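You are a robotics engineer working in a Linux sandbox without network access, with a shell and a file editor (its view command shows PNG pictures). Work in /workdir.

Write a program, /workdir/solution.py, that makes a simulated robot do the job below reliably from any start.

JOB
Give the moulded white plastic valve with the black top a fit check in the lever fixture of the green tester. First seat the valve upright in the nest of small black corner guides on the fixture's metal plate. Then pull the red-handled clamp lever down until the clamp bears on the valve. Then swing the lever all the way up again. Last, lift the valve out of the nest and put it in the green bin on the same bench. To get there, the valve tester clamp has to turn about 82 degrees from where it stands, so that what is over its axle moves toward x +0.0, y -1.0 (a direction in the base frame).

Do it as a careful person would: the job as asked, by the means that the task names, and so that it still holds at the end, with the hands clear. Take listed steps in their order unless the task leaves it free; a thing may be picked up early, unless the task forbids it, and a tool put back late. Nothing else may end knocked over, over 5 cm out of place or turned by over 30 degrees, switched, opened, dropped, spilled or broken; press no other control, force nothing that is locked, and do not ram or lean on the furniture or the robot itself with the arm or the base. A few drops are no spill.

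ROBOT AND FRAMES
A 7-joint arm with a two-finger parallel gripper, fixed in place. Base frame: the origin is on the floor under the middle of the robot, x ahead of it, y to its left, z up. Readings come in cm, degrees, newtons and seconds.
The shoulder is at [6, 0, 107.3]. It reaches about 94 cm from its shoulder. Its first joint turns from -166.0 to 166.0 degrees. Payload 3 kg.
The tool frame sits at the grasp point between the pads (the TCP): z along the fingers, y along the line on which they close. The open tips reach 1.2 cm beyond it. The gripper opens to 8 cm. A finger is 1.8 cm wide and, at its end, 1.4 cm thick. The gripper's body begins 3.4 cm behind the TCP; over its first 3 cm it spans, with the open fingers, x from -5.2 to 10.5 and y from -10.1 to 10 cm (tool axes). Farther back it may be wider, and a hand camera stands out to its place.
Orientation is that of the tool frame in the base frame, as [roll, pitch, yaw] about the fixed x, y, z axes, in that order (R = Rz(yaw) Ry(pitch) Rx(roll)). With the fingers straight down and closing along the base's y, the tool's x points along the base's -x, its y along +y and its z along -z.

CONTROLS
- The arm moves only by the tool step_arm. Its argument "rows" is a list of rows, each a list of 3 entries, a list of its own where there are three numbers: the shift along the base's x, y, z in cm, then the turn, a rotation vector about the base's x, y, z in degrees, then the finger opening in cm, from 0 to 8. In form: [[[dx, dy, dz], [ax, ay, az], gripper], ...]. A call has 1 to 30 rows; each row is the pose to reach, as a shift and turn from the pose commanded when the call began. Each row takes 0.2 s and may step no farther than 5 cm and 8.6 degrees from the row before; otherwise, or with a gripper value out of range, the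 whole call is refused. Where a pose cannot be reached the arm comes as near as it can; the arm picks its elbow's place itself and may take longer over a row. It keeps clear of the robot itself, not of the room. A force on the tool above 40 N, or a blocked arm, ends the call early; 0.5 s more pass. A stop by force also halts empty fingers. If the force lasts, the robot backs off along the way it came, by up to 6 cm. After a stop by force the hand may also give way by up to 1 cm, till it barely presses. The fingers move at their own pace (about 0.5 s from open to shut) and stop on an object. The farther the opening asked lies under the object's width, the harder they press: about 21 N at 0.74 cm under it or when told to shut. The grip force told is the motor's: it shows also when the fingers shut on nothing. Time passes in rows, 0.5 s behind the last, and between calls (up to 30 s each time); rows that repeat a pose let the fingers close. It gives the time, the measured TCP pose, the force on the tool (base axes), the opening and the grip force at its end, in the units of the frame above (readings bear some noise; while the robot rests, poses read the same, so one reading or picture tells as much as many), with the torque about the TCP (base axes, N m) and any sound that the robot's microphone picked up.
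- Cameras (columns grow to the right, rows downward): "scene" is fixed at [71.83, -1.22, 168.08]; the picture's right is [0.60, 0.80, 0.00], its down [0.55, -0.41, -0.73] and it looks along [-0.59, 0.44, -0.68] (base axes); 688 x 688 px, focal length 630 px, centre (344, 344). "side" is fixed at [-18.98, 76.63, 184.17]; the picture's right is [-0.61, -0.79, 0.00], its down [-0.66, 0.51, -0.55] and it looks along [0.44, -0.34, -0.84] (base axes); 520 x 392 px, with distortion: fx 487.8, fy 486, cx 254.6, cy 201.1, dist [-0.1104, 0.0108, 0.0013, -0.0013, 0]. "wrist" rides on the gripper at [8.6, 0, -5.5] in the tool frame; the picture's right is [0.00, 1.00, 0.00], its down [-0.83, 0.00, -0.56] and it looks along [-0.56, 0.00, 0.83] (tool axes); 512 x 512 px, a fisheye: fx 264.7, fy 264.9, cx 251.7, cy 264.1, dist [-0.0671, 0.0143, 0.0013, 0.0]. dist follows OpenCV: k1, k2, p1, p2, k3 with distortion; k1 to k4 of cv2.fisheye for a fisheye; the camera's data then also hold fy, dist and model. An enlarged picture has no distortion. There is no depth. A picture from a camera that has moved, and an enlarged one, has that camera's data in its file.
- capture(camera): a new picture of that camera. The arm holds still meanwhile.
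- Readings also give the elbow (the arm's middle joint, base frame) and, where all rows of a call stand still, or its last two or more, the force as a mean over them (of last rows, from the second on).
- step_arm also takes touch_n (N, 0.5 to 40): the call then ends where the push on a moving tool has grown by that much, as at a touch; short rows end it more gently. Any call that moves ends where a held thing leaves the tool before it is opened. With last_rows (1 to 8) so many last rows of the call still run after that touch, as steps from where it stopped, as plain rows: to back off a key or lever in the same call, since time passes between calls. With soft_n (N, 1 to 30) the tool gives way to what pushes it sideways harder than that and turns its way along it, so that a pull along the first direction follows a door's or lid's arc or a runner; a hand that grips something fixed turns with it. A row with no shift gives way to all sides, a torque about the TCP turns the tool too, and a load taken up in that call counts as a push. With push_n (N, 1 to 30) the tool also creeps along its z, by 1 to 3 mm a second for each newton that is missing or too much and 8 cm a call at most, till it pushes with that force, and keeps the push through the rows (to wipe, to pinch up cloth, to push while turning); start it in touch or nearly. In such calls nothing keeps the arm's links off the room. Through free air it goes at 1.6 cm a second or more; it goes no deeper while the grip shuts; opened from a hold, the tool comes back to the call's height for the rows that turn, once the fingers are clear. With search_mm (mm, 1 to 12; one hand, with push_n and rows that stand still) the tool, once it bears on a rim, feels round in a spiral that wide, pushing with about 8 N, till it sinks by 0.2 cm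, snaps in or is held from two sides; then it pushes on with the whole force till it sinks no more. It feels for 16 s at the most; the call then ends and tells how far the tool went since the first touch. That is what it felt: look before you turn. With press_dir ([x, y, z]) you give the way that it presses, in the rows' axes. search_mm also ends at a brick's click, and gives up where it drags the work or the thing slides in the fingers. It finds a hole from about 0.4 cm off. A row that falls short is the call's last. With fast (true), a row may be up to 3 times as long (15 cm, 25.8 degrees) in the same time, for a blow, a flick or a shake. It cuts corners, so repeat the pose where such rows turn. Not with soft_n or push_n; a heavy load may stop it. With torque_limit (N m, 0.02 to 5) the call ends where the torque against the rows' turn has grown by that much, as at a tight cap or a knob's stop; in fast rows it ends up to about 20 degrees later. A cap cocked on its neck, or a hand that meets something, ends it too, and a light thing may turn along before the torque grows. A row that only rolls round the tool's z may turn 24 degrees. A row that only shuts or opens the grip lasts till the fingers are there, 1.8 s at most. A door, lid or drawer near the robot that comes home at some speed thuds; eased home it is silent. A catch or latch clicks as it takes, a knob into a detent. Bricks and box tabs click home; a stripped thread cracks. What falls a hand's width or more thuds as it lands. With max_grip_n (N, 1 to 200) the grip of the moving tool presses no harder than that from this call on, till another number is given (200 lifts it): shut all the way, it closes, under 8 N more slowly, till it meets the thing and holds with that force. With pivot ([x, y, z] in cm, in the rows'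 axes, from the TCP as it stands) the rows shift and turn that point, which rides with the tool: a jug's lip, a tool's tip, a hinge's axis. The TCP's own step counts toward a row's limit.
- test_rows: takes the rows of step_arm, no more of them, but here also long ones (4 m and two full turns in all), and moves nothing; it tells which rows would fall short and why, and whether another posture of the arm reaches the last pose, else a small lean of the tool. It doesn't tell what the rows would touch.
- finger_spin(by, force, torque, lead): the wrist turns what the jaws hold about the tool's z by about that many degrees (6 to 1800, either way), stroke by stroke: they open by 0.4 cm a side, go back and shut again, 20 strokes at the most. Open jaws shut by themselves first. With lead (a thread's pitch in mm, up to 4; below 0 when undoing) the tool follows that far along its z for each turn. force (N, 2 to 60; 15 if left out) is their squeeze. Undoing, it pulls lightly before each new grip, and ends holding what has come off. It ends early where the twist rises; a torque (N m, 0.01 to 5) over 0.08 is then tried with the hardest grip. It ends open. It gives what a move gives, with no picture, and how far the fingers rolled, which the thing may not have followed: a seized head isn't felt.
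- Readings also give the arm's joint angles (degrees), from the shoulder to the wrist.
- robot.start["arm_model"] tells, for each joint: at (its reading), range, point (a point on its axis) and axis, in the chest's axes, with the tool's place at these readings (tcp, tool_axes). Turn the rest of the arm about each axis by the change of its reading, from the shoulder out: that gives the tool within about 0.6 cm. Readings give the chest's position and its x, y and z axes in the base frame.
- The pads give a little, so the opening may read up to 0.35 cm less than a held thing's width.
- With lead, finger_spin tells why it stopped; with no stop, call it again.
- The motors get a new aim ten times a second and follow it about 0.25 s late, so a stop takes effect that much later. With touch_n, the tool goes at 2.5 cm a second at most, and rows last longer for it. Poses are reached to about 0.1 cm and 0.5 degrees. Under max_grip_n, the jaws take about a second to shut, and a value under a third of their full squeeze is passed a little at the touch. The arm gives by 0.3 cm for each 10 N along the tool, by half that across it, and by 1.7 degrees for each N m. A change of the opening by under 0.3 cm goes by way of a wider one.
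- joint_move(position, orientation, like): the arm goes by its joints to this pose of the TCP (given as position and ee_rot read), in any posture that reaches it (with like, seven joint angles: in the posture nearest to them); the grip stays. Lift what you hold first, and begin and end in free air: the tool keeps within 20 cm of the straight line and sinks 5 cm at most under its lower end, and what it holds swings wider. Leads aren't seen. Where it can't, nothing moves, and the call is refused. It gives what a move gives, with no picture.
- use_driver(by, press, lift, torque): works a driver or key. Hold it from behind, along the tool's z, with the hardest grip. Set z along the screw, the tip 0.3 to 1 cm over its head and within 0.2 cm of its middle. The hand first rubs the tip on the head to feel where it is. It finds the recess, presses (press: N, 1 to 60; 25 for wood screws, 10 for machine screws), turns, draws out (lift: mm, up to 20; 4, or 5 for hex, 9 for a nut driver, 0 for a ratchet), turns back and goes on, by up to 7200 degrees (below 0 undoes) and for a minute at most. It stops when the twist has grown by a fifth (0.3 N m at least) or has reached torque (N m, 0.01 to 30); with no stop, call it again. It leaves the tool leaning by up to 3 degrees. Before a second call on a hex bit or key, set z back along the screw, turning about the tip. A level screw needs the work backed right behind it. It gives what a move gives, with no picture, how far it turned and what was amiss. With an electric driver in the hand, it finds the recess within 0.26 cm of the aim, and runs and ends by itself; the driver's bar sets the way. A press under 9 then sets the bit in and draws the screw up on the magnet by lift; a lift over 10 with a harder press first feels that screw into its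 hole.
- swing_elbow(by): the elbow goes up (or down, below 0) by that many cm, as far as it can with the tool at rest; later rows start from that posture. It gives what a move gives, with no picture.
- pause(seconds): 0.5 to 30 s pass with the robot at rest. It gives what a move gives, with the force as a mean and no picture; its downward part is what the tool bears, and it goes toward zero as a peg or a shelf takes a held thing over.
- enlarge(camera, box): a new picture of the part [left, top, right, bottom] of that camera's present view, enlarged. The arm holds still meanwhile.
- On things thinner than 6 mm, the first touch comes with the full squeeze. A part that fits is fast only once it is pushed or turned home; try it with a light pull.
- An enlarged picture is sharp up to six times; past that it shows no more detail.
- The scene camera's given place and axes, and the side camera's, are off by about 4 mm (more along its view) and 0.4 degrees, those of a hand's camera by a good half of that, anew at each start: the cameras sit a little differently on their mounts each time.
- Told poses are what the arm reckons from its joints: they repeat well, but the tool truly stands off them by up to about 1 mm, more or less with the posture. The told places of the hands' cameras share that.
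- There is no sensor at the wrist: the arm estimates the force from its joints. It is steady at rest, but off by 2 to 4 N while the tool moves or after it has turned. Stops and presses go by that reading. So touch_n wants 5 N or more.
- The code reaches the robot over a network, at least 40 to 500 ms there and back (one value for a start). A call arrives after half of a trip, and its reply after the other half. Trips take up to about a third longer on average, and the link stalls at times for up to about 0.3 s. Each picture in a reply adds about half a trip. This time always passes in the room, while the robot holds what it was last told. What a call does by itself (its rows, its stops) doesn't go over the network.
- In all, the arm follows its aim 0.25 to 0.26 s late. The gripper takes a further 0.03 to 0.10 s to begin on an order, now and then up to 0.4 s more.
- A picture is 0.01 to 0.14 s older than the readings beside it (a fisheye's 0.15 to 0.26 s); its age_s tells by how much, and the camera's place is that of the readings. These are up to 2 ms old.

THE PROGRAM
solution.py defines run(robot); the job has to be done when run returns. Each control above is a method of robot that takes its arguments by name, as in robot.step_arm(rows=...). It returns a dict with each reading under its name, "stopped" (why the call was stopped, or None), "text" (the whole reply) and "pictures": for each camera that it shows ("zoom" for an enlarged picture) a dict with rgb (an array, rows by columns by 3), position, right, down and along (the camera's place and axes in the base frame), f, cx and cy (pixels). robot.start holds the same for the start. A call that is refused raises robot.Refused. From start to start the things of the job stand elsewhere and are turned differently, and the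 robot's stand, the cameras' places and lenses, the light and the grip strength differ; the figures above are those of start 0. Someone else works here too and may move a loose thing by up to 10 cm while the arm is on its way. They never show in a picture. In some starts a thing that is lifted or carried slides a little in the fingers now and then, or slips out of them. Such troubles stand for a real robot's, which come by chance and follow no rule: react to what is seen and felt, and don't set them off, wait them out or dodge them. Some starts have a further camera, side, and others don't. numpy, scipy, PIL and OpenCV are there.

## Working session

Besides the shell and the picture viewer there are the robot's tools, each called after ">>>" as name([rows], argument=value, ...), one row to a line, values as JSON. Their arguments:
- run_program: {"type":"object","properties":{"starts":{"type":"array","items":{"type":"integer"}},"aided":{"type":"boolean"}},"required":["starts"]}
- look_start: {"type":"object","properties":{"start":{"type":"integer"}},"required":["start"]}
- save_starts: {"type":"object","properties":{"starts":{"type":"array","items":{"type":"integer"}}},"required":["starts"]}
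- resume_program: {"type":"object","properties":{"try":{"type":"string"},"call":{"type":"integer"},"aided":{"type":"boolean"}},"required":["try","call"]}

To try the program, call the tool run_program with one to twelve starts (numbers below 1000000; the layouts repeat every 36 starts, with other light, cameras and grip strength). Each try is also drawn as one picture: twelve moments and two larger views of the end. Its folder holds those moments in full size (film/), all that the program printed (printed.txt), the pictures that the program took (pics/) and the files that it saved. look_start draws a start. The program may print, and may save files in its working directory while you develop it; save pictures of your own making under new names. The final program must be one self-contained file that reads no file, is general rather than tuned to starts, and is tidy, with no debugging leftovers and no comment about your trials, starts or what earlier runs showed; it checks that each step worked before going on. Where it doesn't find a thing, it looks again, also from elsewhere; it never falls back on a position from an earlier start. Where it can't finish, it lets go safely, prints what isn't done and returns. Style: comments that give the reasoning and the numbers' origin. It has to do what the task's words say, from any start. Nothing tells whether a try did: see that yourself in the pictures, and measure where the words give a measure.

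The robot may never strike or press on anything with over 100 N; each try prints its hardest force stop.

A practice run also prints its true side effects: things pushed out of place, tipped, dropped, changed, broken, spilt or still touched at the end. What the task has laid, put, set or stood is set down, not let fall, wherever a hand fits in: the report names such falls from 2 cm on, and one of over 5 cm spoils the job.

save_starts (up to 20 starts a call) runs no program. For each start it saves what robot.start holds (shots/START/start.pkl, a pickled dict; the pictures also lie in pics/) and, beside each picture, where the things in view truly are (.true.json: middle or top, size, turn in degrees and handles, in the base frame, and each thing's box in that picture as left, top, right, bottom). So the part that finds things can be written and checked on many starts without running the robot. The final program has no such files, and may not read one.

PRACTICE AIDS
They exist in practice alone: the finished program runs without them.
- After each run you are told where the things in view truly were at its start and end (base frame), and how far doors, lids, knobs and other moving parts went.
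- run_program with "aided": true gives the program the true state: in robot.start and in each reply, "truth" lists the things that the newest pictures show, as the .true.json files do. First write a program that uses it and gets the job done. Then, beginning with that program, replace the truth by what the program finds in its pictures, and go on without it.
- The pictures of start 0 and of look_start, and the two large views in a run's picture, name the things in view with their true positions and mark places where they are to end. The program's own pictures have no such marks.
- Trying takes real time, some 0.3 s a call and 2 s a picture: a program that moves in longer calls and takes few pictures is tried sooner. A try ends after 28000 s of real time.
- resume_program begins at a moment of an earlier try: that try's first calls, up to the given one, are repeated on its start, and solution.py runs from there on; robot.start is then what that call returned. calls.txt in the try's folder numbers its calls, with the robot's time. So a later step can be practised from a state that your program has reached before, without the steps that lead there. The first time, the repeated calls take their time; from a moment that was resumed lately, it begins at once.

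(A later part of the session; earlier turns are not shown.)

```bash
cd /workdir && cat build.sh && cat dev/a_see.py
```

```text
#!/bin/bash
cd /workdir; cat dev/a_see.py dev/b_plan.py dev/c_job.py > dev/main.py
if [ "$1" = final ]; then cp dev/main.py solution.py; else cat dev/main.py dev/z_debug.py > solution.py; fi
python -c "import solution" && wc -l dev/main.py
"""Fit check of a solenoid valve in the lever fixture of the green tester.

The program finds things by fitting small coloured models of them to its pictures, keeps a height map of the
bench to plan grasps and routes on, and looks at the outcome of every step before it goes on to the next.

Lengths are cm, angles degrees and forces N. Sizes of things were measured in pictures of them. The "nest frame"
has its origin in the middle of the nest on the plate's top, x toward the tester, y toward the lever's post.
"""
import itertools

import cv2
import numpy as np
from numpy.linalg import inv, norm
from scipy.spatial.transform import Rotation


class Trouble(Exception):
    """The job cannot go on; the text says why."""


# ---------------------------------------------------------------- poses (4 x 4 matrices)
def shift(x=0.0, y=0.0, z=0.0):
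    pose = np.eye(4)
    pose[:3, 3] = x, y, z
    return pose


def turn(axes, angles):
    pose = np.eye(4)
    pose[:3, :3] = Rotation.from_euler(axes, angles, degrees=True).as_matrix()
    return pose


def apply(pose, points):
    """Points (N x 3) moved by one pose, or by each of many."""
    return points @ np.swapaxes(pose[..., :3, :3], -1, -2) + pose[..., None, :3, 3]


def between(a, b):
    """The shift and the rotation vector, in base axes, that lead from pose a to pose b."""
    return b[:3, 3] - a[:3, 3], Rotation.from_matrix(b[:3, :3] @ a[:3, :3].T).as_rotvec(degrees=True)


def near(a, b, distance, angle):
    by, rotation = between(a, b)
    return norm(by) <= distance and norm(rotation) <= angle


def moved(pose, by, rotation=(0, 0, 0)):
    """The pose shifted, and turned about its own origin, in base axes (one, or many at once)."""
    out = pose.copy()
    out[..., :3, 3] += by
    out[..., :3, :3] = Rotation.from_rotvec(rotation, degrees=True).as_matrix() @ pose[..., :3, :3]
    return out


def raised(pose, height):
    return moved(pose, np.multiply.outer(height, (0, 0, 1)))


def wrap(angle, low=-180):
    return (angle - low) % 360 + low


def grid(xs, ys, step):
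    return list(itertools.product(np.arange(xs[0], xs[1] + 0.01, step), np.arange(ys[0], ys[1] + 0.01, step)))


def inside(points, box):
    """A box is a (low, high) pair for each axis."""
    low, high = np.transpose(box)
    return np.all((points >= low) & (points <= high), axis=-1)


# ---------------------------------------------------------------- what things look like
# Colours are boxes of logarithmic tones relative to the grey bench, so that exposure and colour cast drop out.
COLOURS = {
    # name:   brightness    yellowness     greenness      softness of the box's edge in the two hues
    "red":   ((-3.0, 1.0), (0.05, 2.00), (-3.0, -0.55), 0.15),
    "brass": ((-2.0, 1.0), (0.40, 2.00), (-0.45, 0.15), 0.15),
    "teal":  ((-1.6, 0.5), (-0.2, 0.04), (0.18, 0.90), 0.04),
    "green": ((-3.5, 1.0), (0.03, 0.70), (0.13, 3.00), 0.03),
    "blue":  ((-3.0, 0.2), (-2.0, -0.28), (0.10, 0.90), 0.15),
    "black": ((-4.0, -0.55), (-0.2, 0.16), (-0.15, 0.32), 0.06),
    "cream": ((-1.0, 1.0), (0.03, 0.22), (-0.12, 0.30), 0.025),
    "paper": ((-0.8, 1.5), (-0.3, 0.30), (-0.25, 0.40), 0.06),
}
GREY = (4.2, 6), (-0.3, 0.3), (-0.2, 0.15), (0, 255)  # what may be bare bench: the raw tones and the top channel


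def patches(colour, points, normals, area):
    """Rows of a surface model: a point, its normal times the area it stands for, and its colour's number."""
    normals = np.broadcast_to(normals, points.shape) * area
    return np.c_[points, normals, np.full(len(points), list(COLOURS).index(colour))]


def spread(low, high, step):
    count = max(1, round((high - low) / step))
    return low + (np.arange(count) + 0.5) * (high - low) / count


def block(colour, x, y, z, step, weight=1.0):
    spans, faces = [sorted(x), sorted(y), sorted(z)], []
    for axis, side in itertools.product(range(3), range(2)):
        ticks = [[s[side]] if i == axis else spread(*s, step) for i, s in enumerate(spans)]
        points = np.array(list(itertools.product(*ticks)))
        area = np.prod([s[1] - s[0] for i, s in enumerate(spans) if i != axis])
        faces.append(patches(colour, points, np.eye(3)[axis] * (2 * side - 1), weight * area / len(points)))
    return np.vstack(faces)


def rod(colour, pose, radius, z, step):
    """A round bar along the z axis of the pose, with both its ends."""
    def ring(r):
        return np.array([[r * np.cos(a), r * np.sin(a), 0] for a in spread(0, 2 * np.pi, step / r)])

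    side = np.vstack([ring(radius) + [0, 0, h] for h in spread(*z, step)])
    disc = np.vstack([ring(r) for r in spread(0, radius, step)])
    rows = [patches(colour, side, side * [1, 1, 0] / radius, 2 * np.pi * radius * (z[1] - z[0]) / len(side))]
    rows += [patches(colour, disc + [0, 0, h], [0, 0, way], np.pi * radius ** 2 / len(disc))
             for h, way in zip(z, (-1, 1))]
    rows = np.vstack(rows)
    return np.c_[apply(pose, rows[:, :3]), rows[:, 3:6] @ pose[:3, :3].T, rows[:, 6]]


def painted(rows, box, colour):
    rows[inside(rows[:, :3], box), 6] = list(COLOURS).index(colour)
    return rows


class Shape:
    """Coloured surface points. `solids` hide what lies behind them, `blank` boxes are left out (labels, screws),
    and `penalty` is the most that a point of the wrong colour may count against a pose."""

    def __init__(self, parts, solids=(), blank=(), penalty=1.0):
        rows = np.vstack(parts).astype(np.float32)
        for box in blank:
            rows = rows[~inside(rows[:, :3], box)]
        self.points, self.normals, self.colours = rows[:, :3], rows[:, 3:6], rows[:, 6]
        self.penalty = penalty
        # A shade smaller than their faces, so that a solid does not hide its own front.
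        self.solids = [np.float32(np.transpose(box) + [[0.03], [-0.03]]) for box in solids]


BENCH_Z = 85.0  # the bench's top over the floor
PLATE = 2.0     # the fixture's plate over the bench

# The valve, about its centre: x along the two hose barbs, z up through the black coil.
FOOT = 3.3
BODY = (-1.93, 1.93), (-1.63, 1.63), (-FOOT, -0.7)
COIL = (-1.55, 1.55), (-1.45, 1.45), (-0.65, 2.8)
BARBS = (-4.2, 4.2), (-0.5, 0.5), (-2.4, -1.4)
LABEL = (-1.2, 1.2), (-1.5, -1.4), (0.45, 1.7)  # on the coil's front; its two brass terminals are on the back
NUT = (-0.55, 0.55), (-0.55, 0.55), (2.5, 3)
VALVE = Shape([block("cream", *BODY, 0.45), painted(painted(block("black", *COIL, 0.4), LABEL, "paper"), NUT, "paper")]
              + [rod("cream", shift(z=-1.9) @ turn("y", 90 * side), 0.7, (1.93, 4.2), 0.4) for side in (-1, 1)]
              + [block("brass", (0.4 * side, 0.8 * side), (1.5, 2.35), (1.05, 1.15), 0.4) for side in (-1, 1)],
              solids=[BODY, COIL], blank=[(*COIL[:2], (-0.8, -0.6))])
# Its ways to rest: upright, on its front or back, or on a barb's tip and the coil's edge.
RESTS = [np.eye(4), turn("x", 90), turn("x", -90), turn("y", 120), turn("y", -120)]

# The fixture, in the nest frame. The lever's angle counts up from the level.
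PIVOT = shift(0, 7.5, 8.8)
LEVER_UP = 85.0


def lever(angle):
    """The lever's frame; its handle points along -y."""
    return PIVOT @ turn("x", -angle)


BLOCKS = [((6.5, 9.9), (-1.6, 1.6), (0, 3.3)), ((-9.9, -6.5), (-1.6, 1.6), (0, 3.3))]
GUIDES = [(np.multiply(x, sx), np.multiply(y, sy), (0, 0.4)) for sx in (-1, 1) for sy in (-1, 1)
          for x, y in (((5.0, 5.7), (1.1, 3.2)), ((3.6, 5.0), (2.5, 3.2)))]
HANDLE = Shape([rod("red", turn("x", 90), 1.08, (12.0, 20.3), 0.6)])
# From afar: the red handle, the brass blocks and the tester's lid. Any of them may be hidden, hence no penalty.
TESTER = Shape([rod("red", lever(LEVER_UP) @ turn("x", 90), 1.08, (12.0, 20.3), 1.4)]
               + [block("brass", *box, 1.2) for box in BLOCKS]
               + [block("teal", (13.3, 35.7), (-6.5, 10.3), (17.9, 18), 2.5, weight=0.2)], penalty=0)
NEST = Shape([block("black", *box, 0.2) for box in GUIDES] + [block("brass", *box, 0.5, weight=0.3) for box in BLOCKS],
             solids=BLOCKS, blank=[((-6, 6), (-4, 4), (-1, 0.01))])

# The other loose things, about the middle of their feet: a blue hose cuff, and the bin.
CUFF = Shape([rod("blue", np.eye(4), 2.2, (0, 5.5), 0.7)])


def bin_shape():
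    """A green box of 14 x 20 x 6 whose rim slopes down to 2.7 at its labelled -y end."""
    box = block("green", (-7, 7), (-10, 10), (0, 6), 1.0)
    # Only its outline tells where it is, so the outermost points of each face are moved right onto the edges.
    for axis, (low, high) in enumerate(((-7, 7), (-10, 10), (0, 6))):
        box[:, axis] = np.interp(box[:, axis], (low + 0.5, high - 0.5), (low, high))
    rim = np.interp(box[:, 1], (-10, -5), (2.7, 6))
    top = box[:, 5] > 0
    sloping = top & (rim < 6)
    box[top, 2] = rim[top]
    box[sloping, 4] = -box[sloping, 5] * (6 - 2.7) / 5
    return Shape([box[box[:, 2] <= rim]], blank=[((-6, 6), (-11, -9.9), (0.3, 2.4))])


BIN = bin_shape()


# ---------------------------------------------------------------- finding things in pictures
class View:
    """A picture turned into evidence, from -1 to 1, for each colour. Brightness and colour cast are taken from
    the grey pixels, by preference at the `ground` points; a close view may be given the `tint` of a wide one."""

    def __init__(self, picture, ground=None, tint=None):
        self.lens = picture
        self.position = np.array(picture["position"], float)
        self.axes = np.array([picture[k] for k in ("right", "down", "along")], float)
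        rgb = cv2.GaussianBlur(picture["rgb"].astype(np.float32), (0, 0), 1.0)
        self.height, self.width = rgb.shape[:2]
        red, green, blue = cv2.split(np.log(rgb + 8))  # the 8 keeps the grain of dark pixels down
        tones = np.dstack([(red + green + blue) / 3, 0.4 * red + 0.6 * green - blue, green - red, rgb.max(axis=2)])

        sample = tones[::4, ::4].reshape(-1, 4)
        if ground is not None:
            on_ground = self.read(tones, ground[None])[0]
            sample = on_ground if inside(on_ground, GREY).sum() > 30 else sample
        sample = sample[inside(sample, GREY)] if inside(sample, GREY).any() else sample
        unclipped = sample[sample[:, 3] <= max(240, np.percentile(sample[:, 3], 5))]
        self.tint = np.median(unclipped[:, 1:3], axis=0) if tint is None else tint
        tones = tones[..., :3] - np.r_[np.median(sample[:, 0]), self.tint].astype(np.float32)

        lit = np.ones(red.shape, np.float32)
        if picture.get("model") == "fisheye":  # its corners are black and tell nothing
            v, u = np.indices(red.shape)
            lit[np.hypot(u - picture["cx"], v - picture["cy"]) > picture["f"]] = 0
        self.evidence = {}
        for name, (*box, soft) in COLOURS.items():
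            low, high = np.float32(np.transpose(box))
            depth = np.minimum(tones - low, high - tones) / np.float32([0.2, soft, soft])
            self.evidence[name] = np.clip(depth.min(axis=2), -1, 1) * lit
        self.evidence["cream"] *= np.clip((252 - rgb.max(axis=2)) / 10, 0, 1)  # a burnt-out pixel has no hue
        self.stack = np.vstack(list(self.evidence.values()))

    def project(self, points):
        lens, kind = self.lens, points.dtype
        x, y, z = np.moveaxis((points - self.position.astype(kind)) @ self.axes.T.astype(kind), -1, 0)
        k = lens.get("dist")
        if lens.get("model") == "fisheye":
            r = np.hypot(x, y) + 1e-6
            t = np.arctan2(r, z)
            scale = t * (1 + t * t * (k[0] + t * t * (k[1] + t * t * k[2]))) / r
        else:
            z = np.maximum(z, 1e-3)
            scale = 1 / z
            if k is not None:  # the polynomial is held still outside the picture, where it would fold back
                r2 = np.minimum((x * x + y * y) / (z * z), 1.5)
                scale = scale * (1 + r2 * (k[0] + r2 * k[1]))
        return lens["cx"] + lens["f"] * scale * x - 0.5, lens["cy"] + lens.get("fy", lens["f"]) * scale * y - 0.5

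    def read(self, image, points, layer=0):
        """The image's values where the points fall, 0 off the picture; `layer` picks from a stack of images."""
        u, v = self.project(points)
        off = (v < 0) | (v > self.height - 1)
        u, v = np.where(off, -9, np.clip(u, -9, 9999)), np.where(off, 0, v) + layer * self.height
        return cv2.remap(image, np.float32(u), np.float32(v), cv2.INTER_LINEAR)


def agreement(shape, views, poses):
    """For each pose, the evidence summed over the shape's outline (its score) and averaged over it (its quality).
    The score is highest where the outline covers all of the right colours and nothing else."""
    poses = np.float32(poses)
    if len(poses) > 1000:  # in batches, to spare memory
        return np.hstack([agreement(shape, views, poses[i:i + 1000]) for i in range(0, len(poses), 1000)])
    world = apply(poses, shape.points)
    score, size = 0, 1e-9
    for view in views:
        eye = np.einsum("kji,kj->ki", poses[:, :3, :3], np.float32(view.position) - poses[:, :3, 3])
        sight = [eye[:, i, None] - shape.points[:, i] for i in range(3)]
        solid_angle = (np.maximum(sum(s * n for s, n in zip(sight, shape.normals.T)), 0)
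                       / sum(s * s for s in sight) ** 1.5)
        for low, high in shape.solids:  # drop the points whose line of sight runs through a solid
            enter, leave = 0, 1
            for i in range(3):
                a, b = ((side[i] - shape.points[:, i]) / (sight[i] + 1e-9) for side in (low, high))
                enter, leave = np.maximum(enter, np.minimum(a, b)), np.minimum(leave, np.maximum(a, b))
            solid_angle *= enter >= leave
        evidence = np.maximum(view.read(view.stack, world, shape.colours), -shape.penalty)
        score = score + (solid_angle * evidence).sum(axis=1)
        size = size + solid_angle.sum(axis=1)
    return np.array([score, score / size])


def quality(shape, views, pose):
    return agreement(shape, views, [pose])[1, 0]


def fit(shape, views, guesses, slack, swivel, settle=np.array, axes=np.eye(3), keep=24, rounds=16):
    """The best pose and its quality. The best guesses are shaken, ever more finely, by `slack` along and
    `swivel` about the `axes`; `settle` puts each trial pose on its support."""
    random = np.random.default_rng(0)
    poses = settle(np.array(guesses))
    scores = agreement(shape, views, poses)[0]
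    for i, scale in enumerate(np.geomspace(1, 0.03, rounds)):
        poses = poses[np.argsort(-scores)[:max(2, round(keep * 0.8 ** i))]]
        tries = max(40, 240 // len(poses))
        noise = random.normal(size=(len(poses), tries, 6)) * np.r_[slack, swivel] * scale
        noise[:, 0] = 0
        noise = noise.reshape(-1, 6)
        family = settle(moved(np.repeat(poses, tries, axis=0), noise[:, :3] @ axes.T, noise[:, 3:] @ axes.T))
        marks = agreement(shape, views, family)[0].reshape(len(poses), tries)
        poses, scores = family[np.arange(len(poses)) * tries + marks.argmax(axis=1)], marks.max(axis=1)
    best = poses[scores.argmax()]
    return best, quality(shape, views, best)


# Of its outline, a thing that is there matches 0.45 and more; a fit to something else stays under 0.2.
SEEN = 0.3
```

```bash
cd /workdir && cat dev/b_plan.py
```

```text
# ---------------------------------------------------------------- the hand, and the room it needs
SHOULDER_X = 6.0


def hand(lean=0.0):
    """Fingers down and closing along x, the camera on the -y side; the wrist leans that way by `lean`."""
    return turn("x", lean) @ turn("z", 90) @ turn("y", 180)


def bearing(x, y):
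    """The turn about z that points the y axis away from the shoulder at this place."""
    return np.degrees(np.arctan2(y, x - SHOULDER_X)) - 90


def twist(tool):
    """The hand's turn against the arm. The last joint allows about -120 to 210, so the count breaks beyond."""
    return wrap(np.degrees(np.arctan2(-tool[1, 1], -tool[0, 1])) - bearing(*tool[:2, 3]), low=-150)


def blend(a, b, step, angle, length=0):
    """Tool poses from a to b, both included, at most `step` and `angle` apart (and enough for a way of `length`).
    The turn about the vertical goes the way round that the last joint allows, which may be the longer one."""
    swing = twist(b) - twist(a) + wrap(bearing(*b[:2, 3]) - bearing(*a[:2, 3]))
    by, tilt = between(a, moved(b, 0, (0, 0, -swing)))
    count = int(max(norm(by) / step, length / step, (abs(swing) + norm(tilt)) / angle)) + 1
    share = np.linspace(0, 1, count + 1)[:, None]
    return moved(moved(np.repeat(a[None], count + 1, axis=0), share * by, share * tilt), 0, share * (0, 0, swing))


def edges(*boxes):
    """Points at most 1 cm apart on the edges of the boxes."""
    return np.array([point for box in boxes for axis in range(3) for point in itertools.product(
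        *(np.linspace(*s, int(abs(s[1] - s[0])) + 2) if i == axis else s for i, s in enumerate(box)))])


OPEN = 5.2  # the coil is 3.2 wide, which leaves 1 cm to either finger
HAND_HULL = edges(((-0.9, 0.9), (-4.0, 4.0), (-0.7, 1.2)),      # finger tips, opened that far
                  ((-0.9, 0.9), (-5.2, 5.2), (-3.4, -2.2)),     # knuckles
                  ((-3.2, 3.2), (-10.1, 10.1), (-10.0, -3.4)),  # palm
                  ((-5.2, -3.2), (-3.0, 3.0), (-10.0, -4.0)),   # the bulge on its back
                  ((7.0, 10.5), (-2.5, 2.5), (-8.0, -4.5)),     # camera
                  ((-4.5, 4.5), (-4.5, 4.5), (-31.0, -10.0)))   # wrist
VALVE_HULL = edges(BODY, COIL, BARBS)


def load(grasp):
    """The hull of the hand with the valve in it. A grasp is the tool's pose in the valve's frame."""
    return np.vstack([HAND_HULL, apply(inv(grasp), VALVE_HULL)])


# The coil is pinched 1.5 over the valve's centre, so that the fingers stay above the barbs. With a lean of 14 the
# hand's back clears the raised lever at the nest, and the camera still clears the bin's rim. Leans of 44 and -66
# reach both a lying valve and a standing one, so they stand it up. Across the barbs (90, 270) the pads would meet
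# the terminals, and a shallow pinch holds less well: both cost extra.
LEAN = 14
GRASPS = [(abs(lean - LEAN) / 12 + 8 * (side % 180 > 0) + 3 * shallow,
           turn("z", side) @ shift(z=1.5) @ hand(lean) @ shift(z=-shallow))
          for side in (0, 90, 180, 270) for shallow in (0, 0.7, 1.3)
          for lean in (LEAN, 0, -14, 28, -30, 44, -48, -66, -74, 80, -90, 95)]


def standoff(tool):
    """Back along the fingers till they are clear of the valve, and the camera sees it between them."""
    return tool @ shift(z=-7)


def way_out(tool):
    """Straight up off the support, then back along the fingers, away from the lever. That ends at the height for
    carrying, 3.2: a valve that slips from there lands below the finger tips and has not far to fall."""
    return [raised(tool, 1.2), raised(tool, 1.2) @ shift(z=-2.1)]


# ---------------------------------------------------------------- the bench
# Boxes as (x, y, top), in the frames of their things.
PLATE_BOX = (-11, 11), (-12, 12), 0
FIXED = [PLATE_BOX,
         *((sorted(x), sorted(y), z[1]) for x, y, z in GUIDES),
         ((6, 9.9), (-1.6, 1.6), 3.3), ((-9.9, -6), (-1.6, 1.6), 3.3),  # brass blocks with their sealing cups
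         ((-3, 3), (5.8, 12), 11), ((-1.5, 1.5), (5, 9), 29),           # the post and the raised lever
         ((-10.7, -5.3), (6.5, 9.5), 15),                               # pressure gauge
         ((11.3, 38.5), (-9, 11), 18.5), ((14, 36), (0, 4), 23),        # the tester with its knobs, and its handle
         ((61, 100), (-35, 14), 4),                                     # turntable
         ((-60, 100), (14, 40), 60)]                                    # the rail and the shelf at the back
BIN_FLOOR = (-7, 7), (-10, 10), 0.3
BIN_WALLS = [((-7, -6.7), (-10, 10), 6), ((6.7, 7), (-10, 10), 6), ((-7, 7), (9.7, 10), 6), ((-7, 7), (-10, -9.7), 6)]
CUFF_BOX = (-2.2, 2.2), (-2.2, 2.2), 5.5
VALVE_BOX = (-4.2, 4.2), (-4.2, 4.2), 4.2  # about its centre, however it lies
WORK_AREA = (-19, 60), (-37, -8)           # the free part of the bench, in the nest frame

# Things are located to about 0.4. Keep well off them where there is room, and at least that far where there isn't.
MARGINS = 1.6, 1.0, 0.4


class HeightMap:
    """The tops of boxes, each given with its frame, over the bench; all are grown by the margin."""
    CELL, REACH = 0.2, 125

    def __init__(self, boxes, margin=0.0):
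        size = int(2 * self.REACH / self.CELL)
        self.tops, self.margin = np.full((size, size), BENCH_Z, np.float32), margin
        for pose, (x, y, top) in sorted(boxes, key=lambda item: item[0][2, 3] + item[1][2]):
            x, y = np.add(x, (-margin, margin)), np.add(y, (-margin, margin))
            corners = apply(pose, np.array([(x[i], y[j], top) for i, j in ((0, 0), (1, 0), (1, 1), (0, 1))]))
            cv2.fillConvexPoly(self.tops, self.cells(corners), float(corners[0, 2]))

    def cells(self, points):
        return np.clip(np.int32((points[..., :2] + self.REACH) / self.CELL), 0, len(self.tops) - 1)

    def rise(self, poses, hull):
        """How far each pose has to go up for the hull to be clear; below 0, how far it may come down."""
        points = apply(np.float32(poses), np.float32(hull))
        cells = self.cells(points)
        return (self.tops[cells[..., 1], cells[..., 0]] + self.margin - points[..., 2]).max(axis=-1)

    def settle(self, valves):
        """Poses of the valve moved up or down till it rests on what is under it."""
        return raised(valves, self.rise(valves, VALVE_HULL))


class Bench:
    """Where the fixture, the bin and the cuff stand, and the ways between them."""

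    def __init__(self, nest):
        self.nest, self.bin, self.cuff = nest, None, None

    def spots(self, area, step):
        return apply(self.nest, np.array([(x, y, -PLATE) for x, y in grid(*area, step)]))

    def floors(self):
        return HeightMap([(self.nest, PLATE_BOX)] + ([] if self.bin is None else [(self.bin, BIN_FLOOR)]))

    def maps(self, valve=None):
        """Height maps from the widest margin to the narrowest, with the valve in them if it is to be avoided."""
        boxes = [(self.nest, box) for box in FIXED]
        if self.bin is not None:
            boxes += [(self.bin, box) for box in (BIN_FLOOR, *BIN_WALLS)]
        if self.cuff is not None:
            boxes.append((self.cuff, CUFF_BOX))
        if valve is not None:
            boxes.append((shift(*valve[:3, 3]), VALVE_BOX))
        return [HeightMap(boxes, margin) for margin in MARGINS]

    def route(self, start, end, hull, valve=None):
        """Tool poses from start to end that climb over what they must, and go round it where that is cheaper."""
        maps = self.maps(valve)
        heights = next((m for m in maps if m.rise([start, end], hull).max() <= 0), maps[-1])

        def course(vias):
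            corners = np.array([start[:2, 3], *vias, end[:2, 3]])
            along = np.r_[0, np.cumsum(norm(np.diff(corners, axis=0), axis=1) + 1e-6)]
            poses = blend(start, end, 1.5, 5, along[-1])
            for axis in range(2):
                poses[:, axis, 3] = np.interp(np.linspace(0, along[-1], len(poses)), along, corners[:, axis])
            # Ramps, since the arm rounds off sharp corners. One cm of extra height costs as much as the way itself.
            steps = np.arange(len(poses))
            rise = (np.maximum(heights.rise(poses, hull), 0) - 1.2 * abs(steps - steps[:, None])).max(axis=1)
            return along[-1] * (1 + rise.mean()) + 3 * len(vias), raised(poses, rise)

        # Detours keep off the tester's knobs, and 5 cm inside the bench's edges, where a slipping valve is safe.
        vias, points = [], self.spots(((-15, 55), (-33, -18)), 5)[:, :2]
        for _ in range(2):
            choices = [vias[:i] + [point] + vias[i:] for point in points for i in range(len(vias) + 1)]
            vias = min([vias] + choices, key=lambda choice: course(choice)[0])
        return [*course(vias)[1], end]


def tightness(maps, poses, hull):
    """For each pose, how many of the margins the hull does not keep; endless if it keeps none."""
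    broken = sum(heights.rise(poses, hull) > 0 for heights in maps)
    return np.where(broken == len(maps), np.inf, broken)


# ---------------------------------------------------------------- the arm
# Joint angles that lead the elbow up, back and round the stand's mast, when the arm begins wrapped round it.
ROUND_THE_MAST = [(110, -40, 60, 80, 20, 125, 100), (150, -55, 0, 90, 0, 140, 90), (150, -70, 0, 110, 0, 140, 90),
                  (60, -70, 0, 110, 0, 140, 60), (60, -30, 0, 105, 0, 105, 30)]
OFF_THE_MAST = 20, 10, 20, -20, 0, 10, 0  # a first step that takes the forearm away from it


class Arm:
    def __init__(self, robot):
        self.robot, self.opening = robot, robot.start["width"]
        self.note(robot.start)

    def note(self, reply):
        self.pose = shift(*reply["position"]) @ turn("xyz", reply["ee_rot"])
        self.width, self.stopped = reply["width"], reply["stopped"]
        self.force, self.joints = np.array(reply["contact_force"]), np.array(reply["joint angles"])

    def path(self, waypoints, step, angle):
        corners = [self.pose, *waypoints]
        return [pose for a, b in zip(corners, corners[1:]) for pose in blend(a, b, step, angle)[1:]]

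    def rows(self, poses):
        return [[*(part.tolist() for part in between(self.pose, pose)), self.opening] for pose in poses]

    def reaches(self, *waypoints):
        return not self.robot.test_rows(rows=self.rows(self.path(waypoints, 30, 60))).get("would fall short")

    def follow(self, *waypoints, step=3.0, **limits):
        """Go through the waypoints in straight lines; False if the arm was stopped or fell short."""
        poses = self.path(waypoints, step, 7)
        while poses:
            # 20 rows stay under half a turn. The last is repeated, so that the arm has caught up when it answers.
            part, poses = poses[:20], poses[20:]
            self.note(self.robot.step_arm(rows=self.rows(part + part[-1:]), **limits))
            if self.stopped or not near(self.pose, part[-1], 0.7, 1.5):
                return False
        return True

    def feel(self, *waypoints, force):
        """Creep through the waypoints; True if that ended at a touch."""
        return not self.follow(*waypoints, step=0.4, touch_n=force) and bool(self.stopped)

    def fingers(self, opening, squeeze=200):
        self.opening = opening
        self.note(self.robot.step_arm(rows=self.rows([self.pose]), max_grip_n=squeeze))

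    def rest(self, seconds):
        self.note(self.robot.pause(seconds=seconds))

    def posture(self, joints):
        """Go to these joint angles, by way of the tool pose that the arm's model gives for them."""
        start, model = self.robot.start, self.robot.start["arm_model"]
        pose = shift(*start["chest position"])
        pose[:3, :3] = np.transpose(start["chest axes"])
        for at, point, axis, angle in zip(model["at"], model["point"], model["axis"], joints):
            rotation = np.divide(axis, norm(axis)) * (angle - at)
            pose = pose @ moved(shift(*point), 0, rotation) @ inv(shift(*point))
        angles = Rotation.from_matrix(pose[:3, :3] @ np.transpose(model["tool_axes"])).as_euler("xyz", degrees=True)
        self.note(self.robot.joint_move(position=apply(pose, np.array([model["tcp"]]))[0].tolist(),
                                        orientation=angles.tolist(), like=[float(angle) for angle in joints]))

    def unwind(self):
        for joints in (self.joints + OFF_THE_MAST, *ROUND_THE_MAST):
            try:
                self.posture(joints)
            except self.robot.Refused:
                continue  # nothing has moved, and the next posture may be reached from here as well
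```

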